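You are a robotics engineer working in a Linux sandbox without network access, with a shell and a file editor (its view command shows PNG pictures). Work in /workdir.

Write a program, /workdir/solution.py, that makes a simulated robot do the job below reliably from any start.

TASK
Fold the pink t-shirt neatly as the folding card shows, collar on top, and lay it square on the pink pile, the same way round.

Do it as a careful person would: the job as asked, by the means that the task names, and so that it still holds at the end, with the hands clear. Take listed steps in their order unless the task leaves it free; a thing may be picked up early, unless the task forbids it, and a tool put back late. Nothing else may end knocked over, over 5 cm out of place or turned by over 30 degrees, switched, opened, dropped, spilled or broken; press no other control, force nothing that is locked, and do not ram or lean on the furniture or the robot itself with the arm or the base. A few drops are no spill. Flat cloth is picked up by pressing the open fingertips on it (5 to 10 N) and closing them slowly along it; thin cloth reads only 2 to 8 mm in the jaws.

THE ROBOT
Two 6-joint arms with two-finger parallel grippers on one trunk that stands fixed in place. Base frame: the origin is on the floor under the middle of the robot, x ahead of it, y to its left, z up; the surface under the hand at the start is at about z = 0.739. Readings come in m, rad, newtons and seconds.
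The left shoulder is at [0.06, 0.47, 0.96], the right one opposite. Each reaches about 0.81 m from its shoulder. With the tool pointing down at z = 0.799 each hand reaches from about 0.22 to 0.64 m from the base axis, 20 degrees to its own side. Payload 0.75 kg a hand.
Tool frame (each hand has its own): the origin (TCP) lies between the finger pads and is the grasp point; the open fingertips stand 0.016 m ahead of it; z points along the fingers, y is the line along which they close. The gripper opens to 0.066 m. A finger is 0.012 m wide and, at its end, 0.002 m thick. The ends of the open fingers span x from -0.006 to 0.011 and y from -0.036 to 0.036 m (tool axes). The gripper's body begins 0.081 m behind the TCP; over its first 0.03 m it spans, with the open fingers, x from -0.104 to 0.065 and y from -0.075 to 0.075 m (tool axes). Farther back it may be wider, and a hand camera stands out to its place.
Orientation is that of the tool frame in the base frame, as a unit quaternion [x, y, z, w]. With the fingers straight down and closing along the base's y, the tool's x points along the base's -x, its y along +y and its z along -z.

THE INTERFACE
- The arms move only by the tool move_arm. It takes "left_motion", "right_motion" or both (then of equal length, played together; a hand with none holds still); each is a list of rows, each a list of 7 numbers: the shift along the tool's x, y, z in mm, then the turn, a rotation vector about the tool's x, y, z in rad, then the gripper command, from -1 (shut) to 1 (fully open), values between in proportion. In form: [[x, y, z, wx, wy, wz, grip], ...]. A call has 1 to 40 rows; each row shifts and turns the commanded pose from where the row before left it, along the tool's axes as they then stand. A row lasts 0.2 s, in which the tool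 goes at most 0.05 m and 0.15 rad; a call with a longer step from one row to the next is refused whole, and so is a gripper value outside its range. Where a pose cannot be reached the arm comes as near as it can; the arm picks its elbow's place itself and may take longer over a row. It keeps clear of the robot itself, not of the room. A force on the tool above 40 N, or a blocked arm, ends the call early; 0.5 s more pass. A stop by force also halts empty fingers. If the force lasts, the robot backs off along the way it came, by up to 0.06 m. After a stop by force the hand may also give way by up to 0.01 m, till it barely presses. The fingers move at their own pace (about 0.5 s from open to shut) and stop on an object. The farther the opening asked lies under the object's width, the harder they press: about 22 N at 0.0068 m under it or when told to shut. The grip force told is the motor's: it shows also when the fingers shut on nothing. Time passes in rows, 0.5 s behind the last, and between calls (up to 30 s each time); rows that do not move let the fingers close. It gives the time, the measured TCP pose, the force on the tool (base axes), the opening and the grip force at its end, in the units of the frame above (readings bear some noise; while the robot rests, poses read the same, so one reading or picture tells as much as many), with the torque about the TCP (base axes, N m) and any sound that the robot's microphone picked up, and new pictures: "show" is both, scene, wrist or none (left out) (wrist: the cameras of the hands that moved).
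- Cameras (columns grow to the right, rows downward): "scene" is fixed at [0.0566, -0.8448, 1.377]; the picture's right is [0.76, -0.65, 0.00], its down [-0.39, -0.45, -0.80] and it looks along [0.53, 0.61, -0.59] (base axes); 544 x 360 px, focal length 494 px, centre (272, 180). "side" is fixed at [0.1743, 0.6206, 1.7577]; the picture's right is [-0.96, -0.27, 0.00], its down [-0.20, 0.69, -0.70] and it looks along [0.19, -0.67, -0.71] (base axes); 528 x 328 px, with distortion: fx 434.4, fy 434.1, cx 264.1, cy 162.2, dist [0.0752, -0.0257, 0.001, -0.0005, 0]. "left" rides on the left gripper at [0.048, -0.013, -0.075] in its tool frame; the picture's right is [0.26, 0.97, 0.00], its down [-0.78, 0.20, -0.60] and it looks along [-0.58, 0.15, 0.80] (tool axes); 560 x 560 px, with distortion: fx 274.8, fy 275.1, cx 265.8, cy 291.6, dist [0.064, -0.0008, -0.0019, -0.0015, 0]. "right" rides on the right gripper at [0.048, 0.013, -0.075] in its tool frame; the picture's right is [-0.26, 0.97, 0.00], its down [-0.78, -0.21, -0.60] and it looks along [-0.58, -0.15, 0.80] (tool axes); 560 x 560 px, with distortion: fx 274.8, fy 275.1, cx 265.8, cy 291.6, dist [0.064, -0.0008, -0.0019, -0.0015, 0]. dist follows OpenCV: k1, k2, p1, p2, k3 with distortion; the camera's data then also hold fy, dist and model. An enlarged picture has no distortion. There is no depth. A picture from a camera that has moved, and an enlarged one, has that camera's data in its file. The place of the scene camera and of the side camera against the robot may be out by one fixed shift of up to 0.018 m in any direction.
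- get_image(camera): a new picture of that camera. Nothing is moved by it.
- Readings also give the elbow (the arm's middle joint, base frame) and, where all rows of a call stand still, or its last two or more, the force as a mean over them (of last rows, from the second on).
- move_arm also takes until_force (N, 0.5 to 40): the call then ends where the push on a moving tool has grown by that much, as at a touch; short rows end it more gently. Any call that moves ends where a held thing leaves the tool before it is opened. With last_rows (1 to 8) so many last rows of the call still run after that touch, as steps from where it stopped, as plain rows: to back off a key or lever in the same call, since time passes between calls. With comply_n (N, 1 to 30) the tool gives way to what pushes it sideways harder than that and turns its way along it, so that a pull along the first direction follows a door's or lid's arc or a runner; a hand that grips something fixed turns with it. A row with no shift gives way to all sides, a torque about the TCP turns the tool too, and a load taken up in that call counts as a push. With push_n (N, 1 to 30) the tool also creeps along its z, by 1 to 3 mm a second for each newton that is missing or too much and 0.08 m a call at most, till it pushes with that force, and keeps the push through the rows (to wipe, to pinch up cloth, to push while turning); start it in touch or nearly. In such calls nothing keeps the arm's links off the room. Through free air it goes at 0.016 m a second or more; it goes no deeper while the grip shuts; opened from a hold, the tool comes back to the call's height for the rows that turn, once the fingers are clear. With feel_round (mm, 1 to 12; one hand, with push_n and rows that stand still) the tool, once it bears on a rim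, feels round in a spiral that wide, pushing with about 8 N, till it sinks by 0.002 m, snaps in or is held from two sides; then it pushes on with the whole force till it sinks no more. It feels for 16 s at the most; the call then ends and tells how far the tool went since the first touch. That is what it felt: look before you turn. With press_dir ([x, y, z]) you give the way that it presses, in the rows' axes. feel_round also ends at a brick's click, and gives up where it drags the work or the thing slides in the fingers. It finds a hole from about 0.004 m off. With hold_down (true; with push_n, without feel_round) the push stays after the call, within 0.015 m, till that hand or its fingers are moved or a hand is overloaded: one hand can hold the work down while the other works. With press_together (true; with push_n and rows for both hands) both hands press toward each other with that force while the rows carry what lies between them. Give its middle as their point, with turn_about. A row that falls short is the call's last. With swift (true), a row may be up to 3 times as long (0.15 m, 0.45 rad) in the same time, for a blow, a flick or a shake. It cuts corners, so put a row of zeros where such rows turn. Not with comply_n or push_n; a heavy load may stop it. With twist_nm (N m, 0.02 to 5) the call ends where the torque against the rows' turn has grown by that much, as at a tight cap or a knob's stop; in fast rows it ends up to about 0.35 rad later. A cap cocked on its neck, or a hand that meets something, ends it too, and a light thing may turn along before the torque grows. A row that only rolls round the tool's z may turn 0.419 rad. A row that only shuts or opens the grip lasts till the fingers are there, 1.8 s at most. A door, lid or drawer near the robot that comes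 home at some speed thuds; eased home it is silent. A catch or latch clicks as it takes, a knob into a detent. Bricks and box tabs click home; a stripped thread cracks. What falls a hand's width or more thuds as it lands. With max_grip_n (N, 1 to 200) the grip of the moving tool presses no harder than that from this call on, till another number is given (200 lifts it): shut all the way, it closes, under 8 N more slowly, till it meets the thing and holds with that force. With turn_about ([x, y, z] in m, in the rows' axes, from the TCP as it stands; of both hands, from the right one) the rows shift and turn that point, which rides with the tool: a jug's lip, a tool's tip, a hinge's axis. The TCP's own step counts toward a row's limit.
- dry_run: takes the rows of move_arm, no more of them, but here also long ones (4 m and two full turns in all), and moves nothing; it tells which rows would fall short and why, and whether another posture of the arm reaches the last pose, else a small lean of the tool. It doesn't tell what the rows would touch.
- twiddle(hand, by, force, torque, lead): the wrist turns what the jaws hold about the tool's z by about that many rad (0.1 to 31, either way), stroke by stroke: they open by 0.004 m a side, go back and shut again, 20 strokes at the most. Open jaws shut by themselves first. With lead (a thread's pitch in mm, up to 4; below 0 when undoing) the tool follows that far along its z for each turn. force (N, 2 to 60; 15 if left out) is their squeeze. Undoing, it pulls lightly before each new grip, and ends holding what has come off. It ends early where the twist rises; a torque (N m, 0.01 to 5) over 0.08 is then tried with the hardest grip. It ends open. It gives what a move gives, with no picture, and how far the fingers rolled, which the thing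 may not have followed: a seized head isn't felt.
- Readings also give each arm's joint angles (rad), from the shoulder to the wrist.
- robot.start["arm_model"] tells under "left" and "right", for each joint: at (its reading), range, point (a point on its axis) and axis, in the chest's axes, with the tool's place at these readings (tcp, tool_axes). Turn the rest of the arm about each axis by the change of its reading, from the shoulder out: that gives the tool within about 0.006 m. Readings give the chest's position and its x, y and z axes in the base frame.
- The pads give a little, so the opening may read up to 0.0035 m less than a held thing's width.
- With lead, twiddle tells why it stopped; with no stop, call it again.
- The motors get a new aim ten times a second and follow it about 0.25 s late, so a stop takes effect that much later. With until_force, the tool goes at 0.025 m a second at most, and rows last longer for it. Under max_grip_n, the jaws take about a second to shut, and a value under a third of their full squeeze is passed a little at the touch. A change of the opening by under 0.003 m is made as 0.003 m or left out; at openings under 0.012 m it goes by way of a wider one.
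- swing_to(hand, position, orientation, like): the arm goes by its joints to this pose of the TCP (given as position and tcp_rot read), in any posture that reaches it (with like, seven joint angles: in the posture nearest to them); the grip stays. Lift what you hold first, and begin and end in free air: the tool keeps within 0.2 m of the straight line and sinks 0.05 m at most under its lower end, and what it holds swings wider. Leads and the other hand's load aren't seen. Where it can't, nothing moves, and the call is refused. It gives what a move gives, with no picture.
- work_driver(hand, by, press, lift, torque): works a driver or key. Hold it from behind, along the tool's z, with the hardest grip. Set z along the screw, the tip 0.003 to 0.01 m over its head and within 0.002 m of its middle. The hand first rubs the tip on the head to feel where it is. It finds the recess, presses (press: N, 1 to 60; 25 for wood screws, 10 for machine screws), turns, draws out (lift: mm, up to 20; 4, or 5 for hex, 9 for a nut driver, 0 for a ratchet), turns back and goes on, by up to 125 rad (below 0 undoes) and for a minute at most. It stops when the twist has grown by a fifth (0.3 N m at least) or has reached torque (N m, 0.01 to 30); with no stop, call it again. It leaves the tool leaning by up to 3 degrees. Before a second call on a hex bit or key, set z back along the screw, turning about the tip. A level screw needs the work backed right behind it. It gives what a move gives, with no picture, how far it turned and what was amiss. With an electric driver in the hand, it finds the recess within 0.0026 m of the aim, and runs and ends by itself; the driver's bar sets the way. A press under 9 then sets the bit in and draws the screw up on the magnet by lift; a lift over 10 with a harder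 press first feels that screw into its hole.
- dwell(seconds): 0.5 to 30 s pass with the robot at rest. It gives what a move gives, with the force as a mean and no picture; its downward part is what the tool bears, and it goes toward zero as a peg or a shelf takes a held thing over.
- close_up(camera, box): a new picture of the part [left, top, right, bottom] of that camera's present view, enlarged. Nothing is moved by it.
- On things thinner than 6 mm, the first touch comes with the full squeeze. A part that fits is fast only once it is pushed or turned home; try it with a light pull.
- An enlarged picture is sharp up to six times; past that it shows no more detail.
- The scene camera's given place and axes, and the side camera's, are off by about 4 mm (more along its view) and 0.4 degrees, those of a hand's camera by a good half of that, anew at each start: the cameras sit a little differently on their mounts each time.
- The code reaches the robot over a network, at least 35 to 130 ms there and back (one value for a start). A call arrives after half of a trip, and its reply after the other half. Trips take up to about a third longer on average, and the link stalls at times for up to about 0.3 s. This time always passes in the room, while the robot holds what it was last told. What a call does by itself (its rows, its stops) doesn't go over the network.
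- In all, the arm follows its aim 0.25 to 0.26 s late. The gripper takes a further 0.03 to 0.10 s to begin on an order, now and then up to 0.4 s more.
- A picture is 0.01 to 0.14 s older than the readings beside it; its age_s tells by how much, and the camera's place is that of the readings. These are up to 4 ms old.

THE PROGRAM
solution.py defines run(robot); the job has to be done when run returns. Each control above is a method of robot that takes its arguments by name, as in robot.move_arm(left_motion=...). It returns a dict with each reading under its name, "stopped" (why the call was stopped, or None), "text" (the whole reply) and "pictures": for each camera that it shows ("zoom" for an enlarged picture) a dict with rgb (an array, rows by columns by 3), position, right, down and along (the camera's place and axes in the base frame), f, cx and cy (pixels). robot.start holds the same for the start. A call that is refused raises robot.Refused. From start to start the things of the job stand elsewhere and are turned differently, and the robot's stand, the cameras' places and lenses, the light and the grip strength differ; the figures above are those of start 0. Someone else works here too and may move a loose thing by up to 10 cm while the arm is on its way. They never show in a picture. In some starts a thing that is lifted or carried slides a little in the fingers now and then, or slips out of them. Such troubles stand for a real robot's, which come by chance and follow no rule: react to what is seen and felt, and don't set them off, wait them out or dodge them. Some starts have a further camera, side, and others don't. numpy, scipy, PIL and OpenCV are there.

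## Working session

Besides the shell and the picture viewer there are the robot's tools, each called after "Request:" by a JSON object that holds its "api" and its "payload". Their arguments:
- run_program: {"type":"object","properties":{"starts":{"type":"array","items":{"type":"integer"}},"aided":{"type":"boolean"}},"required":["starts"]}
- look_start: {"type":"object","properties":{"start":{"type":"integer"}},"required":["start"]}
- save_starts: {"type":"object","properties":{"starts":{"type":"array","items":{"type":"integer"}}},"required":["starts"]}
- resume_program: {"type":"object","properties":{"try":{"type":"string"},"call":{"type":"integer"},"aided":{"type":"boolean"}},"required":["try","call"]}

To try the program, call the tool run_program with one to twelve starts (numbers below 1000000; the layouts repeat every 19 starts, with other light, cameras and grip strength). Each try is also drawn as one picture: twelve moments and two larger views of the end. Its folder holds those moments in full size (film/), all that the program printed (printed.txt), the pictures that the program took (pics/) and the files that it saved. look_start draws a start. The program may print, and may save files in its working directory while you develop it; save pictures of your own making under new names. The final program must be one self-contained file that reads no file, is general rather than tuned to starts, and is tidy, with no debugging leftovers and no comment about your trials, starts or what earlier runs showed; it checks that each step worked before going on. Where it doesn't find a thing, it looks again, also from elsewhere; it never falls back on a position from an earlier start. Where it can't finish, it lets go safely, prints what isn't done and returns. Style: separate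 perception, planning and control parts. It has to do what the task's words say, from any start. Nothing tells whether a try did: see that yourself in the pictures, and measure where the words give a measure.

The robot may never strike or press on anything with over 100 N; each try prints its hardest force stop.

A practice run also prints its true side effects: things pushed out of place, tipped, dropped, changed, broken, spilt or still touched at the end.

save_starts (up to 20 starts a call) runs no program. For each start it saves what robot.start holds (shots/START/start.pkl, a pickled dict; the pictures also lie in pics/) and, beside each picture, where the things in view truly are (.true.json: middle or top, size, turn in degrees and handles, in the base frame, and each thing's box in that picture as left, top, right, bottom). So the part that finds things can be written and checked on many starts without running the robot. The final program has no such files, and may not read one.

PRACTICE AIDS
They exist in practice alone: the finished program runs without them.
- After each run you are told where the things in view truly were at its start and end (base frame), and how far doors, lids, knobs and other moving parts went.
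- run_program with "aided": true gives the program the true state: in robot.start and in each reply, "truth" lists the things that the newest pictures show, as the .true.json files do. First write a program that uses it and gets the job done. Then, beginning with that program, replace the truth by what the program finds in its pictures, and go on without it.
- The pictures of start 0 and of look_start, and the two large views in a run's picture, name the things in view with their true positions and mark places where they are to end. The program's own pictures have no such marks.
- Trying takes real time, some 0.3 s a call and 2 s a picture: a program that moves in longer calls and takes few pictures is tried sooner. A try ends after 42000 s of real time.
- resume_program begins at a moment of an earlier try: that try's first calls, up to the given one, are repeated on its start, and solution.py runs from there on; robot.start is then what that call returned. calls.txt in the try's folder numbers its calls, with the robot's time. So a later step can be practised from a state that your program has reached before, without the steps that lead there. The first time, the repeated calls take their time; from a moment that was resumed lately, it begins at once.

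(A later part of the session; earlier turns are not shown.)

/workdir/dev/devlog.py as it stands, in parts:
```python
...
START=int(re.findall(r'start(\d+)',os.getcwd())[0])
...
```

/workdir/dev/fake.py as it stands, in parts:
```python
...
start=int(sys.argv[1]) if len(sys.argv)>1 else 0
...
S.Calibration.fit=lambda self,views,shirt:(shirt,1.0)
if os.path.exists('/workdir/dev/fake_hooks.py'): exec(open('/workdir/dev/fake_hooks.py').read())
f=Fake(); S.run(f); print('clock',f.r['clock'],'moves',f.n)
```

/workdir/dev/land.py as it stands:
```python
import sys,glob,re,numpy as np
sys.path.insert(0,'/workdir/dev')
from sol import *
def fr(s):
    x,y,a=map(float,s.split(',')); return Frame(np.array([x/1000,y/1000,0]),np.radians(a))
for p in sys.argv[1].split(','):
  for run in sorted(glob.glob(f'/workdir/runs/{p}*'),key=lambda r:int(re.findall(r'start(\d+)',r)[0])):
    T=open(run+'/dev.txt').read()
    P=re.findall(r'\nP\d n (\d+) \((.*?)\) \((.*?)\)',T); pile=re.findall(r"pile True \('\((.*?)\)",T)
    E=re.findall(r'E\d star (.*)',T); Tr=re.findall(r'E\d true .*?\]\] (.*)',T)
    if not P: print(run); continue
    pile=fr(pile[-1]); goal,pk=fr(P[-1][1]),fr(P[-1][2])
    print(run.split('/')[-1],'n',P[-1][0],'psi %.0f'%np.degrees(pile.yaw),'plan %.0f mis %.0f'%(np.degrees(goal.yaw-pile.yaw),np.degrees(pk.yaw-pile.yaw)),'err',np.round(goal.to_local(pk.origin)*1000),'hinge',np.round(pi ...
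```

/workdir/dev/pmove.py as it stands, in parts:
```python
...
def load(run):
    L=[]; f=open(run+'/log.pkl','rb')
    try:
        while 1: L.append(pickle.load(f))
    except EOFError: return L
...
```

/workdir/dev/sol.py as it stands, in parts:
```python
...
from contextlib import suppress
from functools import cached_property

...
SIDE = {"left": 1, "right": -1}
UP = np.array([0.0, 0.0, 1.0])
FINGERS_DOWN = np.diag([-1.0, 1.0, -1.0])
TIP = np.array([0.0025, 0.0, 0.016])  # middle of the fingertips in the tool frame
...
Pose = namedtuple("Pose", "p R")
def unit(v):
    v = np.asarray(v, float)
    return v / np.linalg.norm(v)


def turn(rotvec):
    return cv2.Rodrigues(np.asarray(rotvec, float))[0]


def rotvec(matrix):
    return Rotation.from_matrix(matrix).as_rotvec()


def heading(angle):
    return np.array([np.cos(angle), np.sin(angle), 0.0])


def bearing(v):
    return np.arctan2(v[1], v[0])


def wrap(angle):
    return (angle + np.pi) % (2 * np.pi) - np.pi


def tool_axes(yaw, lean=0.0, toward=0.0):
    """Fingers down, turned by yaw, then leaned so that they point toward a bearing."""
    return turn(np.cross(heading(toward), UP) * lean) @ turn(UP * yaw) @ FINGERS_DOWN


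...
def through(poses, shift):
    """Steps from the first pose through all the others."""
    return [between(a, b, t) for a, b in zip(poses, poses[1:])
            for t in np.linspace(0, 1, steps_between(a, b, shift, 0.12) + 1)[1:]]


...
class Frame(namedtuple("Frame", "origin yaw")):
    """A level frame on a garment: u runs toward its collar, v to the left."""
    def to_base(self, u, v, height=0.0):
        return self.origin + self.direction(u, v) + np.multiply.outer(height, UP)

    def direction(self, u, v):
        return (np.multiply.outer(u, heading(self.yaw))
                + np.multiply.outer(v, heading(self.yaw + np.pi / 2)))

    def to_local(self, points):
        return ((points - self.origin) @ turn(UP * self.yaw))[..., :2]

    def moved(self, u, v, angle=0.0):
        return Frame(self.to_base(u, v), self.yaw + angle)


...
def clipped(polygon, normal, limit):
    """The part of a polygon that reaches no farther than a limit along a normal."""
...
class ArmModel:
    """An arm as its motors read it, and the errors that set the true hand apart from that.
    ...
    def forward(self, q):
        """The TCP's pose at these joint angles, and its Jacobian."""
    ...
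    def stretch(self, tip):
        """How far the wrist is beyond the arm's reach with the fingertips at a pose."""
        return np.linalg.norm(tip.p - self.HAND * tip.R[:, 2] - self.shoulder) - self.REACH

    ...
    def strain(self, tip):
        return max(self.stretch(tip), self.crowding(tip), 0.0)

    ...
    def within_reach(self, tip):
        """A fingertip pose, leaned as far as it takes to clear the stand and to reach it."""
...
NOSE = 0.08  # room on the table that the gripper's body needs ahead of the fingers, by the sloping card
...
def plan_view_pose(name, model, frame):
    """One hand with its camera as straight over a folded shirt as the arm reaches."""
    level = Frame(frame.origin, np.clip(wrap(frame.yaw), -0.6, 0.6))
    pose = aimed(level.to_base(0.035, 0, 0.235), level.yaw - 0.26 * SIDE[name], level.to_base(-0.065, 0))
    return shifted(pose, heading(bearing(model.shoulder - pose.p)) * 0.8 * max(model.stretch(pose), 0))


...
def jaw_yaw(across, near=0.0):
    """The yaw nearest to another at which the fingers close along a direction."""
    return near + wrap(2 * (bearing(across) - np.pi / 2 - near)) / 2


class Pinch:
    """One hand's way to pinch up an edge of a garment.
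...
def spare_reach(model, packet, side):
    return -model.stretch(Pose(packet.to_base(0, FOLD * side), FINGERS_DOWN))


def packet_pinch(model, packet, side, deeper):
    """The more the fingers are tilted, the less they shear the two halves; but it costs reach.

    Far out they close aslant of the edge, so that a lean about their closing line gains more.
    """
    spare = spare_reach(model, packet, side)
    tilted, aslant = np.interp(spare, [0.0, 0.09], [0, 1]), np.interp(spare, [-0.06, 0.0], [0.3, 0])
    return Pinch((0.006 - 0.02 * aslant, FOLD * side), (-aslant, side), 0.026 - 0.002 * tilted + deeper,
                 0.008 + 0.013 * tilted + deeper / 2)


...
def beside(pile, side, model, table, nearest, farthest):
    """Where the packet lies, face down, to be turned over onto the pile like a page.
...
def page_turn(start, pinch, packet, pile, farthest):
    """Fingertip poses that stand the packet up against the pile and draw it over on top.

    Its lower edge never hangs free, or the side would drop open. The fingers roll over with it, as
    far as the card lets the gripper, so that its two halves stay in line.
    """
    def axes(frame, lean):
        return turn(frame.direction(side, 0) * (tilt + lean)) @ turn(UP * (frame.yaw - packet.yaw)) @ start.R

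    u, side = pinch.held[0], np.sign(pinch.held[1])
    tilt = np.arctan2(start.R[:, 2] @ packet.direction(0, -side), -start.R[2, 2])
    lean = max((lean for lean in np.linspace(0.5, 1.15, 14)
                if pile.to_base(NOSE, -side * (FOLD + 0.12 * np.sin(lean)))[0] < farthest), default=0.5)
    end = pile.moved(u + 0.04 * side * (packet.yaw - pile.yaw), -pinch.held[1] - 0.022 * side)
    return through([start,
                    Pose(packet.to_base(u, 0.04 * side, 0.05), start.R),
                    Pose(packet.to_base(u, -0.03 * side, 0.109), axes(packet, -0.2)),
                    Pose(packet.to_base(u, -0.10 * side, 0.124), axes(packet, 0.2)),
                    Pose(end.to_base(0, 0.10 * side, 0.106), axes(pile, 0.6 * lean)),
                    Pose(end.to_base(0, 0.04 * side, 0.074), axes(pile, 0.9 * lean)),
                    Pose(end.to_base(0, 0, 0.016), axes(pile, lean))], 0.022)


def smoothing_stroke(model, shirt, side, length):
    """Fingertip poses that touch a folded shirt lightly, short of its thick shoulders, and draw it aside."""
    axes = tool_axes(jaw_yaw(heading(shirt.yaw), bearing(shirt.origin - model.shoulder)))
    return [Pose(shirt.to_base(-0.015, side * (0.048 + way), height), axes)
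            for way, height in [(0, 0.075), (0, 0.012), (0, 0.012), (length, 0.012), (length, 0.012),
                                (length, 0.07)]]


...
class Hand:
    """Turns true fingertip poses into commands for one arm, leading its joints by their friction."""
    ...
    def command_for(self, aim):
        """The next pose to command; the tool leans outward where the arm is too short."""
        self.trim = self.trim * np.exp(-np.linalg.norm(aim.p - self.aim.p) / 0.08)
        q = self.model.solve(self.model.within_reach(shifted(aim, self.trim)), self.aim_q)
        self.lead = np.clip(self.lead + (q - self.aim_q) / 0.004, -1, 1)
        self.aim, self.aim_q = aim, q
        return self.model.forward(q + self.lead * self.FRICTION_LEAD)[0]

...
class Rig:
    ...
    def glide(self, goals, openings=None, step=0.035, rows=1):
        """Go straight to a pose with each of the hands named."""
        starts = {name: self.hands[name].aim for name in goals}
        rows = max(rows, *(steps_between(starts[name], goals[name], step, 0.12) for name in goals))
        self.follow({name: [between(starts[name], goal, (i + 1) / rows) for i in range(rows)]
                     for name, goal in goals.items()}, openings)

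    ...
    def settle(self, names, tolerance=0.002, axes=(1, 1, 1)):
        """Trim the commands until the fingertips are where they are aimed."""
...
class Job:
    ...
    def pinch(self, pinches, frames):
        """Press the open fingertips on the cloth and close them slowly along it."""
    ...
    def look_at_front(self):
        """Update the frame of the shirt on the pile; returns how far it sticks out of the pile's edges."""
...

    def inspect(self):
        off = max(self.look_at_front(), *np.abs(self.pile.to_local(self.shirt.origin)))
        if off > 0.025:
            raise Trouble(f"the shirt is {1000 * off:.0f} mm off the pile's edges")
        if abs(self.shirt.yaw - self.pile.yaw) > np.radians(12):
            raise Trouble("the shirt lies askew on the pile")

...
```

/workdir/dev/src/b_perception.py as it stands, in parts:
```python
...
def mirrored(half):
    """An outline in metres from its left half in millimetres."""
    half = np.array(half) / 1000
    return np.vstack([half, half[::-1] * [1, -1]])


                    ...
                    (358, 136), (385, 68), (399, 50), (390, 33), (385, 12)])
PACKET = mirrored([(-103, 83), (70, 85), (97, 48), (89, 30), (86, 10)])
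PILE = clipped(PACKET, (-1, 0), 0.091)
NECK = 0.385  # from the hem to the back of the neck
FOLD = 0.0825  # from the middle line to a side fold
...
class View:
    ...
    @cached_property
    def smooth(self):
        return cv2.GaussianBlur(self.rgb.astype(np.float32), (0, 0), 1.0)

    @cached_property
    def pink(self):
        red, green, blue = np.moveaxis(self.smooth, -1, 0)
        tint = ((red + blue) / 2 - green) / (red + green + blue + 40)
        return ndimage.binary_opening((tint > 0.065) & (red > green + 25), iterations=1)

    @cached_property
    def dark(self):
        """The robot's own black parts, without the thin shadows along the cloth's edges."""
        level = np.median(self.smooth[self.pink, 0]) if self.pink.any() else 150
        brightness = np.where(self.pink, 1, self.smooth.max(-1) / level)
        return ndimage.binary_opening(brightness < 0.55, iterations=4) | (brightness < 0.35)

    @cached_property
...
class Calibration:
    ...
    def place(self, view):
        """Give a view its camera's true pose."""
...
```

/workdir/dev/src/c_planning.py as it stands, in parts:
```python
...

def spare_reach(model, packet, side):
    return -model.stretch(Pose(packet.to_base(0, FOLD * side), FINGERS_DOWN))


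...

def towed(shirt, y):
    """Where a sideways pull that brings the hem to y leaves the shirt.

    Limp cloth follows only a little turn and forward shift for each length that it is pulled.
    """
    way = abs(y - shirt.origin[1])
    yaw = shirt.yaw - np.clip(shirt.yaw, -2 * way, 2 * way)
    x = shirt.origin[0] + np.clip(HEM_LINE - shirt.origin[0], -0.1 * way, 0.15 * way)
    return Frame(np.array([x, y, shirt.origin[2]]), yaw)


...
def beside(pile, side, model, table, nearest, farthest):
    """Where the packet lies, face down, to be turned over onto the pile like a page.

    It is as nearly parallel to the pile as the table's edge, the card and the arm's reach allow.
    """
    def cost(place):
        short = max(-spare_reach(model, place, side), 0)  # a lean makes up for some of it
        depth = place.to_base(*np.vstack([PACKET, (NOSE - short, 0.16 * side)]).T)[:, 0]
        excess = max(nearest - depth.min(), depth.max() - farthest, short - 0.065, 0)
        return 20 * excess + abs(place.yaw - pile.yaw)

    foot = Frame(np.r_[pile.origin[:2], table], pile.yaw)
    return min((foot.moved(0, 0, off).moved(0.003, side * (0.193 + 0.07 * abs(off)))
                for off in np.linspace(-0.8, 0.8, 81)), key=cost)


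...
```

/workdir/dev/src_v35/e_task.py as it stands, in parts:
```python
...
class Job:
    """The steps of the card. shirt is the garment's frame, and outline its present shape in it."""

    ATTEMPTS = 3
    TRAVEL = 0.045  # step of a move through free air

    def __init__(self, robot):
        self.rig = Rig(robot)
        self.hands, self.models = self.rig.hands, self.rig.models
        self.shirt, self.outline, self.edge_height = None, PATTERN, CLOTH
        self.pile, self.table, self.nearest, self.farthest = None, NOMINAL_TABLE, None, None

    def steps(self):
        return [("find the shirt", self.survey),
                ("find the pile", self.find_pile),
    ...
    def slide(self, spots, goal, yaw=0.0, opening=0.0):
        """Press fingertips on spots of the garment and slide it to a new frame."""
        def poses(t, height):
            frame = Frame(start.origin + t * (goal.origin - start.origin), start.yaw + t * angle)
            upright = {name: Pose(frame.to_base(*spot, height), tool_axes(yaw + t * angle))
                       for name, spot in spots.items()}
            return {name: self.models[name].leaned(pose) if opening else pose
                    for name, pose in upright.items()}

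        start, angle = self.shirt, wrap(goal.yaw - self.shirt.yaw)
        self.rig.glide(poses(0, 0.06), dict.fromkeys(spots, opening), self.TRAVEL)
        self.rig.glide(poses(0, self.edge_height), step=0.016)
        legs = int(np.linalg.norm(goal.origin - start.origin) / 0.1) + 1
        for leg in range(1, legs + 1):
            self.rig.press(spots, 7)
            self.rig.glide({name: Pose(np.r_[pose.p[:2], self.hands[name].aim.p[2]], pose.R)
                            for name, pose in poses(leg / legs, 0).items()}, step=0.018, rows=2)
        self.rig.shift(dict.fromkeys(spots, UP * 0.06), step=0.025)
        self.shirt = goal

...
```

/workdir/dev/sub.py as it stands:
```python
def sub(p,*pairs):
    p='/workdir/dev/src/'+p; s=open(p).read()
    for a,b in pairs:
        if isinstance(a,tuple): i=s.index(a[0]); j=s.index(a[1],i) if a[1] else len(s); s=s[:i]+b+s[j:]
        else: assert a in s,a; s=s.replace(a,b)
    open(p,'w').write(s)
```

```bash
cd /workdir && cat > /tmp/ed.py <<'EOF'
import sys,glob; sys.path.insert(0,'/workdir/dev')
from sub import sub
sub('b_perception.py',("PACKET = mirrored([(-103, 83), (70, 85), (97, 48), (89, 30), (86, 10)])\nPILE = clipped(PACKET, (-1, 0), 0.091)",
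"PACKET = mirrored([(-103, 82), (70, 82.5), (97, 48), (89, 30), (86, 10)])\nPILE = mirrored([(-91, 83), (70, 85), (97, 48), (89, 30), (86, 10)])"))
sub('c_planning.py',
(("    Its lower edge never hangs free","    end = pile.moved"),'''    Its lower edge never hangs free, or the side would drop open. The fingers roll over with it, as
    far as the card and the table let the gripper, so that its two halves stay in line.
    """
    def axes(frame, lean):
        return turn(frame.direction(side, 0) * (np.pi / 2 + lean)) @ turn(UP * (frame.yaw - packet.yaw)) @ flat

    def clear(lean):
        nose = pile.to_base(NOSE, -side * (FOLD + 0.12 * np.sin(lean)))
        return nose[0] < farthest and axes(pile, lean)[2, 2] < -0.39

    u, side = pinch.held[0], np.sign(pinch.held[1])
    normal = start.R[:, 1] * np.sign(start.R[2, 1])
    flat = turn(unit(np.cross(normal, UP)) * np.arccos(normal[2])) @ start.R  # with the held edge unbent
    lean = max(filter(clear, np.linspace(0.5, 1.15, 14)), default=0.5)
'''),
("end.to_base(0, 0, 0.016)","end.to_base(0, 0, 0.018)"),
("0.026 - 0.002 * tilted + deeper","0.028 - 0.003 * tilted + deeper"),
(("def smoothing_stroke",None),'''def smoothing_pose(model, shirt, side, height, way=0.0):
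    """The open fingertips over one side of a folded shirt, short of its thick shoulders."""
    return Pose(shirt.to_base(-0.015, side * (0.048 + way), height),
                tool_axes(jaw_yaw(heading(shirt.yaw), bearing(shirt.origin - model.shoulder))))


'''))
sub('e_task.py',(("    def smooth","    def inspect"),'''    def smooth(self):
        """Stroke the upper half outward by as much as it has fallen short of the pile's far edge."""
        name = self.pile_hand
        self.look_at_front()
        short = -SIDE[name] * self.pile.to_local(self.shirt.to_base(0.04, 0))[1]
        if short < 0.005:
            return
        pose = partial(smoothing_pose, self.models[name], self.shirt, SIDE[name])
        way = min(short + 0.004, 0.02)
        self.rig.glide({name: pose(0.075)}, {name: 0.064}, self.TRAVEL)
        self.rig.glide({name: pose(0.03)}, step=0.02)
        self.rig.settle([name])
        for goal in (pose(0.011), pose(0.011, way), pose(0.07, way)):
            self.rig.glide({name: goal}, step=0.015)

'''))
sub('a_geometry.py',("import cached_property","import cached_property, partial"))
EOF
python3 /tmp/ed.py && dev/build.sh dev/hooks.py && for s in 1 16 5 11; do python3 dev/fake.py $s | grep -v "^call [67] " | tail -4; done; python3 - <<'EOF'
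import sys,pickle,numpy as np,json,glob
sys.path.insert(0,'/workdir/dev')
from sol import *
m=ArmModel(pickle.load(open('/workdir/shots/1/start.pkl','rb')),'right')
cards=pickle.load(open("/workdir/dev/cards.pkl","rb"))
for k in range(19):
    T={}
    for f in glob.glob(f'/workdir/shots/{k}/**/*.true.json',recursive=True):
        d=json.load(open(f)); d=d if isinstance(d,list) else d.get('things',d)
        for t in sorted(d,key=lambda t:t['centre'][2]): T[t['name']]=t
    t=T.get('folded pink t-shirt')
    if not t: continue
    pile=Frame(np.r_[t['centre'][:2],0.782],np.radians(t['yaw']+90)).moved(0.005,0); far=cards[k]["folding card"]["centre"][0]-0.11
    pk=beside(pile,1,m,.74,0.19,far)
    P=packet_pinch(m,pk,1,0.0); s=P.pose(m,pk)
    path=page_turn(s,P,pk,pile,far); end=path[-1]
    def flat(R,up):
        y=R[:,1]*sg; return turn(unit(np.cross(y,up))*np.arccos(y@up))@R
    sg=np.sign(s.R[2,1]); C=flat(m.within_reach(end).R,-UP)@flat(m.within_reach(s).R,UP).T
    low=min((end.p+end.R@[x,y,-.097])[2] for x,y in((-.104,0),(.065,0),(0,.075),(0,-.075)))-.74
    print(k,'spare %.3f off %.0f'%(spare_reach(m,pk,1),np.degrees(pk.yaw-pile.yaw)),'yaw %.1f'%np.degrees(bearing(C@heading(pk.yaw))-pile.yaw), end.R[:,2].round(2),'low %.3f'%low,'stretch %.3f'%max(m.strain(p) for p in path))
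EOF
```

```text
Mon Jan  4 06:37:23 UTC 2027
call 85 right row 18 miss 0.0004 [ 0.23  0.15  2.2  -0.93 -0.05  1.7 ]
Done: the shirt is folded and lies square on the pile.
clock 200.4 moves 99
Done: the shirt is folded and lies square on the pile.
clock 199.8 moves 105
Done: the shirt is folded and lies square on the pile.
clock 203.2 moves 104
Done: the shirt is folded and lies square on the pile.
clock 189.2 moves 99
0 spare 0.046 off 0 yaw -0.0 [ 0.42  0.82 -0.4 ] low 0.031 stretch 0.000
1 spare -0.046 off 3 yaw -0.0 [ 0.81  0.44 -0.39] low 0.033 stretch 0.000
2 spare 0.240 off 0 yaw 0.0 [-0.05  0.91 -0.41] low 0.031 stretch 0.000
3 spare 0.228 off 0 yaw -0.0 [-0.11  0.91 -0.41] low 0.031 stretch 0.000
4 spare 0.097 off 2 yaw 0.0 [ 0.33  0.85 -0.41] low 0.031 stretch 0.000
5 spare 0.023 off 5 yaw 0.0 [ 0.61  0.69 -0.39] low 0.030 stretch 0.000
6 spare 0.119 off 0 yaw 0.0 [ 0.14  0.9  -0.41] low 0.031 stretch 0.000
7 spare 0.216 off 0 yaw 0.0 [-0.34  0.85 -0.41] low 0.031 stretch 0.000
8 spare 0.020 off 0 yaw 0.0 [ 0.36  0.84 -0.4 ] low 0.030 stretch 0.000
9 spare 0.100 off 0 yaw 0.0 [-0.05  0.91 -0.41] low 0.031 stretch 0.000
10 spare 0.126 off 0 yaw 0.0 [-0.05  0.91 -0.41] low 0.031 stretch 0.000
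11 spare 0.117 off -13 yaw 0.0 [-0.4   0.67 -0.62] low 0.062 stretch 0.000
12 spare 0.010 off 0 yaw -0.0 [ 0.22  0.89 -0.4 ] low 0.030 stretch 0.000
13 spare 0.137 off 0 yaw -0.0 [ 0.3   0.86 -0.41] low 0.031 stretch 0.000
14 spare 0.190 off 0 yaw 0.0 [-0.25  0.88 -0.41] low 0.031 stretch 0.000
15 spare 0.065 off 2 yaw 0.0 [ 0.55  0.73 -0.41] low 0.031 stretch 0.000
16 spare 0.237 off 0 yaw -4.1 [-0.39  0.83 -0.41] low 0.031 stretch 0.014
17 spare 0.023 off 0 yaw 0.0 [ 0.53  0.75 -0.39] low 0.030 stretch 0.000
18 spare 0.188 off 0 yaw -0.0 [-0.44  0.8  -0.41] low 0.031 stretch 0.000
```

Request:
{"api": "save_starts", "payload": {"starts": [35,54,73,92,111,130,149,168,187,206,225,244,263,282,301,320,339,358,377,396]}}

```text
shots/35: start.pkl, pics/000_scene.true.json, pics/000_right.true.json, pics/000_left.true.json, pics/000_side.true.json
shots/54: start.pkl, pics/000_scene.true.json, pics/000_right.true.json, pics/000_left.true.json, pics/000_side.true.json
shots/73: start.pkl, pics/000_scene.true.json, pics/000_right.true.json, pics/000_left.true.json, pics/000_side.true.json
shots/92: start.pkl, pics/000_scene.true.json, pics/000_right.true.json, pics/000_left.true.json, pics/000_side.true.json
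shots/111: start.pkl, pics/000_scene.true.json, pics/000_right.true.json, pics/000_left.true.json, pics/000_side.true.json
shots/130: start.pkl, pics/000_scene.true.json, pics/000_right.true.json, pics/000_left.true.json, pics/000_side.true.json
shots/149: start.pkl, pics/000_scene.true.json, pics/000_right.true.json, pics/000_left.true.json, pics/000_side.true.json
shots/168: start.pkl, pics/000_scene.true.json, pics/000_right.true.json, pics/000_left.true.json, pics/000_side.true.json
shots/187: start.pkl, pics/000_scene.true.json, pics/000_right.true.json, pics/000_left.true.json, pics/000_side.true.json
shots/206: start.pkl, pics/000_scene.true.json, pics/000_right.true.json, pics/000_left.true.json, pics/000_side.true.json
shots/225: start.pkl, pics/000_scene.true.json, pics/000_right.true.json, pics/000_left.true.json, pics/000_side.true.json
shots/244: start.pkl, pics/000_scene.true.json, pics/000_right.true.json, pics/000_left.true.json, pics/000_side.true.json
shots/263: start.pkl, pics/000_scene.true.json, pics/000_right.true.json, pics/000_left.true.json, pics/000_side.true.json
shots/282: start.pkl, pics/000_scene.true.json, pics/000_right.true.json, pics/000_left.true.json, pics/000_side.true.json
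shots/301: start.pkl, pics/000_scene.true.json, pics/000_right.true.json, pics/000_left.true.json, pics/000_side.true.json
shots/320: start.pkl, pics/000_scene.true.json, pics/000_right.true.json, pics/000_left.true.json, pics/000_side.true.json
shots/339: start.pkl, pics/000_scene.true.json, pics/000_right.true.json, pics/000_left.true.json, pics/000_side.true.json
shots/358: start.pkl, pics/000_scene.true.json, pics/000_right.true.json, pics/000_left.true.json, pics/000_side.true.json
shots/377: start.pkl, pics/000_scene.true.json, pics/000_right.true.json, pics/000_left.true.json, pics/000_side.true.json
shots/396: start.pkl, pics/000_scene.true.json, pics/000_right.true.json, pics/000_left.true.json, pics/000_side.true.json
```

```bash
cd /workdir && cat > dev/lay.py <<'EOF'
import glob,json,pickle,re,numpy as np,collections
rows={}
for d in glob.glob('/workdir/shots/*'):
    T={}
    for f in glob.glob(d+'/**/*.true.json',recursive=True):
        x=json.load(open(f)); x=x if isinstance(x,list) else x.get('things',x)
        for t in sorted(x,key=lambda t:t['centre'][2]): T[t['name']]=t
    rows[int(d.split('/')[-1])]=T
for f in glob.glob('/workdir/runs/*/log.pkl'):
    try: r=pickle.load(open(f,'rb'))[2]
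    except Exception: continue
    if r.get('truth') and r['clock']==0: rows.setdefault(int(re.findall(r'start(\d+)',f)[0]),{t['name']:t for t in sorted(r['truth'],key=lambda t:t['centre'][2])})
G=collections.defaultdict(list)
for s,T in sorted(rows.items()):
    t=T['pink t-shirt']; p=T.get('folded pink t-shirt'); c=np.array(t['centre'][:2]); n=np.array(t['neck'][:2])-c
    key=next((k for k in G if k[0]==s%19 and np.hypot(k[1]-c[0],k[2]-c[1])<.004),(s%19,*c.tolist(),round(np.degrees(np.arctan2(n[1],n[0])))))
    G[key].append((s,p and (p['centre'][:2],p['yaw']+90)))
for k in sorted(G): print(k,len(G[k]),G[k][0][0],next((p for s,p in G[k] if p),None))
EOF
python3 dev/lay.py
```

```text
(0, 0.481, 0.065, -14) 5 0 ([0.414, -0.42], -17.0)
(1, 0.425, 0.074, 5) 6 1 ([0.5, -0.379], -19.0)
(2, 0.454, -0.11, 3) 3 2 ([0.327, -0.517], 3.0)
(3, 0.426, -0.112, -6) 1 3 ([0.379, -0.537], 7.0)
(4, 0.452, -0.059, 0) 3 4 ([0.405, -0.519], -21.0)
(5, 0.413, 0.034, -4) 4 5 ([0.406, -0.392], -25.0)
(6, 0.411, 0.066, 7) 1 6 ([0.38, -0.455], -9.0)
(7, 0.446, -0.051, 10) 1 7 ([0.403, -0.452], 22.0)
(7, 0.496, 0.0, 10) 1 2002 ([0.452, -0.401], 22.0)
(8, 0.471, 0.095, -3) 4 8 ([0.409, -0.335], -8.0)
(9, 0.426, -0.003, 6) 12 9 ([0.409, -0.4], 3.0)
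(10, 0.406, 0.042, 1) 2 10 ([0.379, -0.407], 3.0)
(11, 0.418, 0.121, 8) 4 11 ([0.374, -0.339], 31.0)
(12, 0.465, 0.091, 9) 2 12 ([0.405, -0.286], 1.0)
(13, 0.405, -0.123, -8) 3 13 ([0.34, -0.482], -19.0)
(14, 0.431, -0.045, 2) 1 14 ([0.388, -0.437], 16.0)
(15, 0.415, -0.084, -3) 1 15 ([0.409, -0.549], -33.0)
(16, 0.463, -0.007, -1) 17 16 ([0.453, -0.518], 25.0)
(16, 0.509, 0.047, 0) 6 35 ([0.498, -0.464], 25.0)
(17, 0.459, -0.018, -2) 1 5033 ([0.363, -0.337], -19.0)
(17, 0.508, -0.069, -1) 1 17 ([0.413, -0.388], -19.0)
(18, 0.42, -0.037, 10) 3 18 ([0.416, -0.388], 29.0)
```

```bash
cd /workdir && cat > dev/grid.py <<'EOF'
import sys,pickle,numpy as np,json,glob
sys.path.insert(0,'/workdir/dev')
from sol import *
np.set_printoptions(precision=2,suppress=True,linewidth=200)
S=pickle.load(open('/workdir/shots/1/start.pkl','rb')); m=ArmModel(S,'right')
def plan(x,y,psi,far=0.18,near=0.19,show=False):
    pile=Frame(np.array([x,y,.782]),np.radians(psi)); far+=x
    pk=beside(pile,1,m,.74,near,far); P=packet_pinch(m,pk,1,0.0); s=P.pose(m,pk); path=page_turn(s,P,pk,pile,far)
    H=Hand('right',S)
    for p in through([H.aim,plan_view_pose('right',m,pile),P.pose(m,pk,.05),s],0.04): H.command_for(p)
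    Q=[H.aim_q]; miss=0
    for p in path:
        H.command_for(p); Q.append(H.aim_q); t=m.forward(H.aim_q)[0]; miss=max(miss,np.linalg.norm(t.p+t.R@TIP-p.p))
    Q=np.array(Q)
    if show: print(Q)
    return np.degrees(pk.yaw-pile.yaw),spare_reach(m,pk,1),np.abs(np.diff(Q,axis=0)).max(),miss,np.degrees(np.linalg.norm(rotvec(t.R@p.R.T)))
if __name__=='__main__':
    for x in (.33,.41,.50):
        for y in (-.30,-.40,-.53):
            print(x,y,' | '.join('%3.0f %4.0f %.2f %2.0f %2.0f'%(a,b*1000,c,d*1000,e) for a,b,c,d,e in (plan(x,y,p) for p in (-33,-20,0,20,33))))
    plan(.507,-.377,-19.3,0.165,show=True)
EOF
python3 dev/grid.py
```

```text
0.33 -0.3  18   12 0.85  0 39 |   5   26 0.64  0 23 |   0   65 0.28  0  0 | -13   71 0.27  0  0 | -25   60 0.30  0  0
0.33 -0.4  18   88 0.28  0 24 |   5  101 0.21  0  0 |   0  147 0.20  0  0 | -13  158 0.24  0  0 | -25  147 0.25  0  0
0.33 -0.53  18  171 0.20  0 17 |   5  181 0.21  0  0 |   0  239 0.21  0  0 | -13  259 0.22  0  0 | -25  251 0.23  0  0
0.41 -0.3  14  -45 0.18  1 33 |   0  -32 0.29  2 37 |   0   19 0.25  0  0 |   0   85 0.15  0  0 |  -6  109 0.16  0  0
0.41 -0.4  18   29 0.33  0  0 |   5   41 0.24  0  0 |   0   93 0.17  0  0 |   0  168 0.17  0  0 |  -6  195 0.18  0  0
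0.41 -0.53  18  102 0.17  0  0 |   5  111 0.17  0  0 |   0  174 0.17  0  0 |   0  260 0.20  0  0 |  -6  292 0.22  7 12
0.5 -0.3  36  -63 0.26  1 29 |  18  -63 0.24  1 31 |   0  -41 0.71  0  0 |   0   34 0.13  0  0 |   0   89 0.13  0  8
0.5 -0.4  14  -53 0.30  1 34 |   0  -42 0.20  0  0 |   0   25 0.15  0  0 |   0  107 0.14  0  2 |   0  166 0.17  0 13
0.5 -0.53  18   21 0.16  0  0 |   5   28 0.15  0  0 |   0   94 0.13  0  0 |   0  185 0.19  0 16 |   0  247 0.19  0 27
[[ 0.74  1.17  0.71 -0.52  1.11  0.91]
 [ 0.73  1.1   0.8  -0.52  1.09  0.91]
 [ 0.71  1.03  0.89 -0.52  1.07  0.91]
 [ 0.7   0.96  0.96 -0.53  1.05  0.9 ]
 [ 0.7   0.89  1.08 -0.59  1.01  1.  ]
 [ 0.7   0.83  1.17 -0.66  0.99  1.1 ]
 [ 0.7   0.77  1.26 -0.73  0.97  1.2 ]
 [ 0.7   0.72  1.34 -0.8   0.96  1.29]
 [ 0.7   0.67  1.41 -0.87  0.96  1.38]
 [ 0.66  0.58  1.55 -0.89  0.83  1.47]
 [ 0.62  0.5   1.69 -0.92  0.69  1.55]
 [ 0.57  0.43  1.8  -0.98  0.55  1.64]
 [ 0.51  0.36  1.91 -1.06  0.42  1.75]
 [ 0.45  0.3   2.01 -1.19  0.3   1.92]
 [ 0.38  0.25  2.09 -1.48  0.19  2.23]
 [ 0.31  0.2   2.17 -2.25  0.11  3.02]
 [ 0.25  0.16  2.19 -2.22  0.06  3.03]
 [ 0.22  0.16  2.21 -2.2   0.03  3.03]
 [ 0.08  0.2   2.34 -0.53 -0.43  1.31]
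 [ 0.    0.24  2.38 -0.61 -0.57  1.37]
 [-0.08  0.29  2.41 -0.68 -0.71  1.4 ]
 [-0.13  0.35  2.42 -0.69 -0.79  1.38]
 [-0.17  0.42  2.42 -0.71 -0.87  1.35]
 [-0.22  0.48  2.42 -0.74 -0.94  1.33]
 [-0.26  0.55  2.4  -0.77 -1.01  1.31]]
```

```bash
cd /workdir && cat > /tmp/g2.py <<'EOF'
import sys; sys.path.insert(0,'/workdir/dev')
from grid import *
for (x,y,psi) in ((.507,-.377,-19.3),(.5,-.3,0),(.41,-.3,-20),(.33,-.3,-20)):
  pile=Frame(np.array([x,y,.782]),np.radians(psi)); foot=Frame(np.array([x,y,.74]),pile.yaw); print(x,y,psi)
  for off in (0,3,8,12,16):
    o=np.radians(off); pk=foot.moved(0,0,o).moved(0.003,0.193+0.07*o); out=[]
    for a,th in ((0.3,.008),(0,.008),(0,.0065),(-.15,.0065)):
        P=Pinch((0.006-0.02*a,FOLD),(-a,1),0.028,th); s=P.pose(m,pk); path=page_turn(s,P,pk,pile,x+.2)
        H=Hand('right',S)
        for p in through([H.aim,plan_view_pose('right',m,pile),P.pose(m,pk,.05),s],0.04): H.command_for(p)
        Q=[H.aim_q]
        for p in path: H.command_for(p); Q.append(H.aim_q)
        Q=np.array(Q)
        out.append('g%.2f st%3.0f q5 %5.2f q4e %4.1f dq %.2f'%(np.arcsin(path[-1].R[:,2]@heading(pile.yaw)),m.stretch(s)*1000,Q[:,4].min(),Q[-1,3],np.abs(np.diff(Q,axis=0)).max()))
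    print('%2d sp%4.0f '%(off,spare_reach(m,pk,1)*1000),' | '.join(out))
EOF
python3 /tmp/g2.py; python3 dev/land.py 034,036 | cut -c5-110
```

```text
0.507 -0.377 -19.3
 0 sp -58  g0.79 st -1 q5 -1.03 q4e -0.6 dq 1.84 | g0.80 st  4 q5 -1.04 q4e -0.6 dq 1.86 | g0.80 st -1 q5 -1.04 q4e -0.6 dq 1.86 | g0.65 st 22 q5 -1.04 q4e -0.9 dq 0.74
 3 sp -52  g0.73 st -1 q5 -1.03 q4e -0.7 dq 1.72 | g0.74 st -1 q5 -1.04 q4e -0.7 dq 1.75 | g0.66 st -0 q5 -1.04 q4e -0.9 dq 0.89 | g0.65 st 12 q5 -1.04 q4e -0.9 dq 0.45
 8 sp -41  g0.65 st -3 q5 -1.03 q4e -0.9 dq 0.15 | g0.56 st -1 q5  0.13 q4e  2.1 dq 0.84 | g0.50 st -0 q5  0.23 q4e  2.0 dq 0.52 | g0.57 st -1 q5  0.11 q4e  2.1 dq 0.94
12 sp -31  g0.57 st -2 q5  0.13 q4e  2.1 dq 0.76 | g0.44 st -1 q5  0.33 q4e  1.8 dq 0.35 | g0.40 st -1 q5  0.39 q4e  1.8 dq 0.30 | g0.39 st -1 q5  0.40 q4e  1.8 dq 0.29
16 sp -20  g0.49 st -1 q5  0.26 q4e  1.9 dq 0.40 | g0.34 st -1 q5  0.49 q4e  1.7 dq 0.27 | g0.30 st -2 q5  0.54 q4e  1.6 dq 0.24 | g0.25 st -1 q5  0.61 q4e  1.6 dq 0.23
0.5 -0.3 0
 0 sp -41  g0.63 st -2 q5  0.12 q4e  1.9 dq 1.03 | g0.52 st -0 q5  0.29 q4e  1.7 dq 0.51 | g0.48 st -1 q5  0.35 q4e  1.7 dq 0.43 | g0.49 st -0 q5  0.33 q4e  1.7 dq 0.45
 3 sp -33  g0.57 st -1 q5  0.22 q4e  1.8 dq 0.59 | g0.44 st -1 q5  0.42 q4e  1.6 dq 0.35 | g0.40 st -1 q5  0.48 q4e  1.5 dq 0.31 | g0.39 st -2 q5  0.49 q4e  1.5 dq 0.30
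 8 sp -19  g0.49 st -4 q5  0.36 q4e  1.7 dq 0.32 | g0.32 st -2 q5  0.62 q4e  1.4 dq 0.19 | g0.28 st -2 q5  0.68 q4e  1.4 dq 0.19 | g0.21 st -0 q5  0.78 q4e  1.3 dq 0.16
12 sp  -7  g0.41 st -3 q5  0.49 q4e  1.6 dq 0.22 | g0.22 st -1 q5  0.78 q4e  1.3 dq 0.16 | g0.18 st -0 q5  0.83 q4e  1.3 dq 0.15 | g0.11 st -2 q5  0.93 q4e  1.2 dq 0.14
16 sp   6  g0.33 st -2 q5  0.62 q4e  1.4 dq 0.19 | g0.12 st -0 q5  0.93 q4e  1.2 dq 0.14 | g0.10 st -2 q5  0.96 q4e  1.2 dq 0.14 | g-0.01 st -0 q5  1.11 q4e  1.1 dq 0.13
0.41 -0.3 -20
 0 sp -32  g0.73 st -0 q5  0.11 q4e -1.9 dq 0.29 | g0.80 st  8 q5  0.21 q4e -1.9 dq 0.23 | g0.80 st  2 q5  0.21 q4e -1.9 dq 0.23 | g0.65 st 26 q5  0.00 q4e -2.0 dq 0.37
 3 sp -29  g0.69 st -1 q5  0.06 q4e -2.0 dq 0.32 | g0.80 st  0 q5  0.21 q4e -1.9 dq 0.23 | g0.70 st -0 q5  0.08 q4e -1.9 dq 0.31 | g0.65 st 18 q5 -1.32 q4e -0.5 dq 1.89
 8 sp -22  g0.61 st -0 q5 -1.25 q4e -0.6 dq 1.75 | g0.62 st -1 q5 -1.27 q4e -0.6 dq 1.79 | g0.52 st -0 q5 -1.23 q4e -0.8 dq 1.18 | g0.65 st  5 q5 -1.31 q4e -0.5 dq 1.88
12 sp -16  g0.55 st -0 q5 -1.18 q4e -0.7 dq 1.64 | g0.48 st -0 q5 -1.19 q4e -0.9 dq 0.73 | g0.42 st -2 q5  0.13 q4e  2.2 dq 0.95 | g0.51 st -0 q5 -1.22 q4e -0.8 dq 0.84
16 sp  -9  g0.49 st -0 q5 -1.19 q4e -0.9 dq 0.58 | g0.38 st -1 q5  0.19 q4e  2.1 dq 0.60 | g0.32 st -1 q5  0.28 q4e  2.0 dq 0.49 | g0.33 st -1 q5  0.26 q4e  2.0 dq 0.51
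0.33 -0.3 -20
 0 sp  23  g0.35 st -2 q5  0.13 q4e  1.7 dq 1.32 | g0.18 st -0 q5  0.36 q4e  1.6 dq 0.42 | g0.08 st -1 q5  0.50 q4e  1.6 dq 0.33 | g0.03 st -0 q5  0.57 q4e  1.5 dq 0.30
 3 sp  25  g0.33 st -2 q5  0.17 q4e  1.8 dq 1.06 | g0.16 st -1 q5  0.39 q4e  1.6 dq 0.39 | g0.04 st -0 q5  0.56 q4e  1.5 dq 0.30 | g-0.03 st -0 q5  0.65 q4e  1.4 dq 0.27
 8 sp  29  g0.29 st -1 q5  0.21 q4e  1.7 dq 0.62 | g0.08 st -0 q5  0.52 q4e  1.6 dq 0.32 | g-0.00 st -1 q5  0.63 q4e  1.5 dq 0.28 | g-0.11 st -1 q5  0.77 q4e  1.3 dq 0.24
12 sp  33  g0.29 st -6 q5  0.22 q4e  1.8 dq 0.57 | g0.04 st -2 q5  0.58 q4e  1.5 dq 0.30 | g0.00 st -5 q5  0.63 q4e  1.5 dq 0.28 | g-0.15 st -2 q5  0.82 q4e  1.3 dq 0.23
16 sp  38  g0.29 st-12 q5  0.22 q4e  1.8 dq 0.53 | g-0.00 st -3 q5  0.64 q4e  1.5 dq 0.28 | g-0.00 st-10 q5  0.64 q4e  1.5 dq 0.28 | g-0.15 st -7 q5  0.83 q4e  1.3 dq 0.23
start1008 n 125 psi -19 plan 3 mis 5 err [-6.  2.] hinge [ -6. 120.] | [-11.   2.] 3.4 [11. 12.] ([[86, 45
start2002 n 131 psi 21 plan -0 mis 1 err [ 4. -6.] hinge [  8. 107.] | [ 2. -2.] 3.8 [13. 26.] ([[82, 42],
start2008 n 128 psi -20 plan -0 mis 2 err [-2.  7.] hinge [  4. 120.] | [1. 3.] -0.7 [11. 24.] ([[92, 50],
start2019 n 160 psi -26 plan 4 mis 5 err [-3.  1.] hinge [ -6. 121.] | [-0.  1.] 0.2 [17. 22.] ([[102, 33]
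start3002 n 138 psi -17 plan -0 mis 0 err [-5.  3.] hinge [ -1. 117.] | [-11.   1.] 1.3 [11. 12.] ([[83, 4
start3004 n 134 psi 3 plan -0 mis 0 err [4. 4.] hinge [  8. 117.] | [2. 6.] -0.8 [14. 26.] ([[93, 42], [84
start3006 n 122 psi -21 plan 3 mis 4 err [-4.  3.] hinge [ -6. 120.] | [-2.  0.] 2.7 [11. 22.] ([[90, 58],
start3007 n 124 psi -26 plan 4 mis 6 err [-5.  2.] hinge [ -9. 121.] | [-2.  4.] 1.4 [16. 22.] ([[86, 42],
start3010 n 114 psi -9 plan -0 mis -0 err [0. 5.] hinge [  4. 119.] | [-1.  8.] -2.9 [13. 20.] ([[94, 32],
start3013 n 115 psi 30 plan -14 mis -13 err [ 4. -1.] hinge [ 38. 124.] | [-8.  1.] -0.1 [17. 14.] ([[94, 
start3018 n 128 psi 25 plan 0 mis 0 err [7. 1.] hinge [ 10. 114.] | [ 8. -0.] -2.3 [16. 30.] ([[94, 33], [
start3020 n 126 psi 28 plan -0 mis 1 err [ 2. -2.] hinge [  6. 111.] | [-0.  1.] 2.6 [11. 22.] ([[96, 39],
start5016 n 120 psi -17 plan -0 mis 0 err [-4.  3.] hinge [  0. 114.] | [-2.  5.] -0.1 [13. 22.] ([[89, 52
start5017 n 131 psi -19 plan 3 mis 3 err [-7.  9.] hinge [-10. 123.] | [-10.  -6.] 16.3 [34. 22.] ([[81, 4
start5018 n 138 psi 3 plan -0 mis 2 err [-1. -2.] hinge [  5. 109.] | [3. 5.] 0.3 [17. 24.] ([[101, 33], [
start5020 n 129 psi -21 plan 3 mis 3 err [-2.  4.] hinge [ -7. 119.] | [-2.  4.] 2.0 [ 9. 20.] ([[80, 40],
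start5021 n 126 psi -26 plan 4 mis 4 err [-4.  1.] hinge [ -9. 116.] | [-2.  8.] 3.1 [13. 20.] ([[91, 40],
start5024 n 116 psi -9 plan 0 mis 1 err [1. 7.] hinge [  6. 118.] | [-10.   6.] 0.1 [ 6. 12.] ([[89, 25], 
start5027 n 117 psi 30 plan -14 mis -14 err [ 4. -4.] hinge [ 35. 118.] | [-7.  3.] -1.3 [13. 16.] ([[95, 
start5029 n 138 psi -20 plan -0 mis 1 err [2. 6.] hinge [  7. 117.] | [-2. -2.] 2.9 [11. 20.] ([[56, 47], 
start5032 n 140 psi 25 plan -0 mis -0 err [-2.  5.] hinge [  1. 115.] | [-9. -5.] 3.4 [11. 14.] ([[89, 44]
start5033 n 131 psi -20 plan -0 mis 1 err [-2.  5.] hinge [  3. 116.] | [5. 1.] 0.8 [17. 28.] ([[94, 29], 
start5034 n 133 psi 28 plan -0 mis -1 err [ 1. -2.] hinge [  3. 109.] | [-3.  3.] 2.4 [11. 18.] ([[99, 33]
start5036 n 126 psi -20 plan 2 mis 3 err [-6.  7.] hinge [ -6. 122.] | [-3. -5.] 14.5 [28. 30.] ([[85, 40]
```

```bash
cd /workdir && cat > /tmp/ed.py <<'EOF'
import sys,glob; sys.path.insert(0,'/workdir/dev')
from sub import sub
sub('c_planning.py',
(("def spare_reach","def towed"),'''def packet_pinch(model, packet, side, deeper=0.0):
    """The more the fingers are tilted, the less they shear the two halves; but it costs reach."""
    spare = -model.stretch(Pose(packet.to_base(0, FOLD * side), FINGERS_DOWN))
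    tilted = np.interp(spare, [0.01, 0.1], [0, 1])
    return Pinch((0.006, FOLD * side), (0, side), 0.028 - 0.003 * tilted + deeper,
                 0.0075 + 0.0135 * tilted + deeper / 3)


'''),
(("        short = max(-spare_reach","        return 20 * excess"),'''        lean = packet_pinch(model, place, side).pose(model, place).R[:, 2] @ heading(place.yaw)
        depth = place.to_base(*np.vstack([PACKET, (NOSE - 0.1 * lean, 0.16 * side)]).T)[:, 0]
        excess = max(nearest - depth.min(), depth.max() - farthest, 0.1 * (lean - 0.44), 0)
'''),
('''    def axes(frame, lean):
        return turn(frame.direction(side, 0) * (np.pi / 2 + lean)) @ turn(UP * (frame.yaw - packet.yaw)) @ flat
''','''    def axes(frame, lean):
        return turn(frame.direction(side, 0) * (pinch.tilt + lean)) @ turn(UP * (frame.yaw - packet.yaw)) @ start.R
'''),
(("    normal = start.R","    lean = max(filter"),''))
sub('e_task.py',
('''            frame = Frame(start.origin + t * (goal.origin - start.origin), start.yaw + t * angle)''','''            frame = Frame(start.origin + t * way, start.yaw + t * angle)'''),
('''        start, angle = self.shirt, wrap(goal.yaw - self.shirt.yaw)
''','''        start, way, angle = self.shirt, goal.origin - self.shirt.origin, wrap(goal.yaw - self.shirt.yaw)
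        way += self.TRAIL * heading(bearing(way))
'''),
("np.linalg.norm(goal.origin - start.origin) / 0.1","np.linalg.norm(way) / 0.1"),
("free air\n","free air\n    TRAIL = 0.005  # how far cloth stays behind the hand that slides it\n"))
EOF
python3 /tmp/ed.py; cat > dev/e13.py <<'EOF'
_beside=beside
def beside(pile,side,model,table,*a):
    off={5031:20,5039:20,5052:18,5053:-25,5023:-22}.get(START)
    if off is None: return _beside(pile,side,model,table,*a)
    off=np.radians(off); return Frame(np.r_[pile.origin[:2],table],pile.yaw).moved(0,0,off).moved(0.003,side*(0.193+0.07*abs(off)))
EOF
dev/build.sh dev/hooks.py dev/e13.py; sed -i 's/^def plan/def spare_reach(m,pk,s): return -m.stretch(Pose(pk.to_base(0,FOLD),FINGERS_DOWN))\ndef plan/' dev/grid.py; python3 dev/grid.py | head -9; for s in 1 5 17 12; do python3 dev/fake.py $s | grep -v "^call [67] " | tail -4; done
```

```text
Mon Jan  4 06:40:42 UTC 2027
0.33 -0.3  14    9 1.39  0 37 |   0   23 1.03  0 20 |   0   65 0.24  0  0 | -13   71 0.25  0  0 | -25   60 0.26  0  0
0.33 -0.4  17   86 0.26  0 20 |   5  101 0.21  0  0 |   0  147 0.20  0  0 | -13  158 0.24  0  0 | -25  147 0.25  0  0
0.33 -0.53  18  171 0.20  0 17 |   5  181 0.21  0  0 |   0  239 0.21  0  0 | -13  259 0.22  0  0 | -25  251 0.23  0  0
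0.41 -0.3  31  -18 1.63  0  0 |  13  -15 1.19  0  0 |   0   19 0.21  0  0 |   0   85 0.15  0  0 |  -6  109 0.16  0  0
0.41 -0.4  15   23 0.30  0  0 |   1   35 0.24  0  0 |   0   93 0.17  0  0 |   0  168 0.17  0  0 |  -6  195 0.18  0  0
0.41 -0.53  18  102 0.17  0  0 |   5  111 0.17  0  0 |   0  174 0.17  0  0 |   0  260 0.20  0  0 |  -6  292 0.22  7 12
0.5 -0.3   3 -125 0.30  1 30 |  28  -37 0.58  0  0 |   2  -35 0.36  0  0 |   0   34 0.12  0  0 |   0   89 0.13  0  8
0.5 -0.4  23  -31 0.59  0  0 |   6  -30 0.52  0  0 |   0   25 0.14  0  0 |   0  107 0.14  0  2 |   0  166 0.17  0 13
0.5 -0.53  16   14 0.16  0  0 |   2   21 0.14  0  0 |   0   94 0.13  0  0 |   0  185 0.19  0 16 |   0  247 0.19  0 27
Done: the shirt is folded and lies square on the pile.
clock 201.6 moves 101
Done: the shirt is folded and lies square on the pile.
clock 201.6 moves 102
Done: the shirt is folded and lies square on the pile.
clock 192.2 moves 96
Done: the shirt is folded and lies square on the pile.
clock 187.4 moves 95
```

```bash
cd /workdir && cat > /tmp/ed.py <<'EOF'
import sys,glob; sys.path.insert(0,'/workdir/dev')
from sub import sub
sub('c_planning.py',
(("        lean = packet_pinch","    foot = Frame"),'''        pose = packet_pinch(model, place, side).pose(model, place)
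        lean, askew = pose.R[:, 2] @ heading(place.yaw), abs(place.yaw - pile.yaw)
        depth = place.to_base(*np.vstack([PACKET, (NOSE - 0.1 * lean, 0.16 * side)]).T)[:, 0]
        excess = max(nearest - depth.min(), depth.max() - farthest, 0.1 * (lean - 0.44) + model.strain(pose), 0)
        return 20 * excess + askew + 3 * askew ** 2

'''))
EOF
python3 /tmp/ed.py; dev/build.sh dev/hooks.py dev/e13.py; python3 dev/grid.py | sed -n '1p;4p;7p;8p;22,27p'; python3 dev/fake.py 1 | grep -v "^call [67] " | tail -4; grep "^slide" /tmp/fake_start1/dev.txt | tail -1
```

```text
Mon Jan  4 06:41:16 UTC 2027
0.33 -0.3  14    9 1.39  0 37 |   0   23 1.03  0 20 |   0   65 0.24  0  0 | -11   76 0.24  0  0 | -25   60 0.26  0  0
0.41 -0.3  23  -33 0.17  2 35 |  11  -17 0.70  0  0 |   0   19 0.21  0  0 |   0   85 0.15  0  0 |  -5  115 0.15  0  0
0.5 -0.3  33  -70 0.22  1 30 |  21  -57 1.67  1  0 |   2  -35 0.36  0  0 |   0   34 0.12  0  0 |   0   89 0.13  0  8
0.5 -0.4  19  -40 0.51  0  0 |   6  -30 0.52  0  0 |   0   25 0.14  0  0 |   0  107 0.14  0  2 |   0  166 0.17  0 13
 [ 0.44  0.35  1.82 -0.31  0.47  0.91]
 [ 0.38  0.31  1.9  -0.17  0.37  0.8 ]
 [ 0.32  0.27  1.97  0.08  0.28  0.59]
 [ 0.25  0.23  2.03  0.49  0.23  0.2 ]
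 [ 0.18  0.21  2.09  1.    0.23 -0.28]
 [ 0.1   0.19  2.13  1.38  0.29 -0.65]
Done: the shirt is folded and lies square on the pile.
clock 201.6 moves 101
slide (513,0,0.0) (538,-178,-9.8)
```

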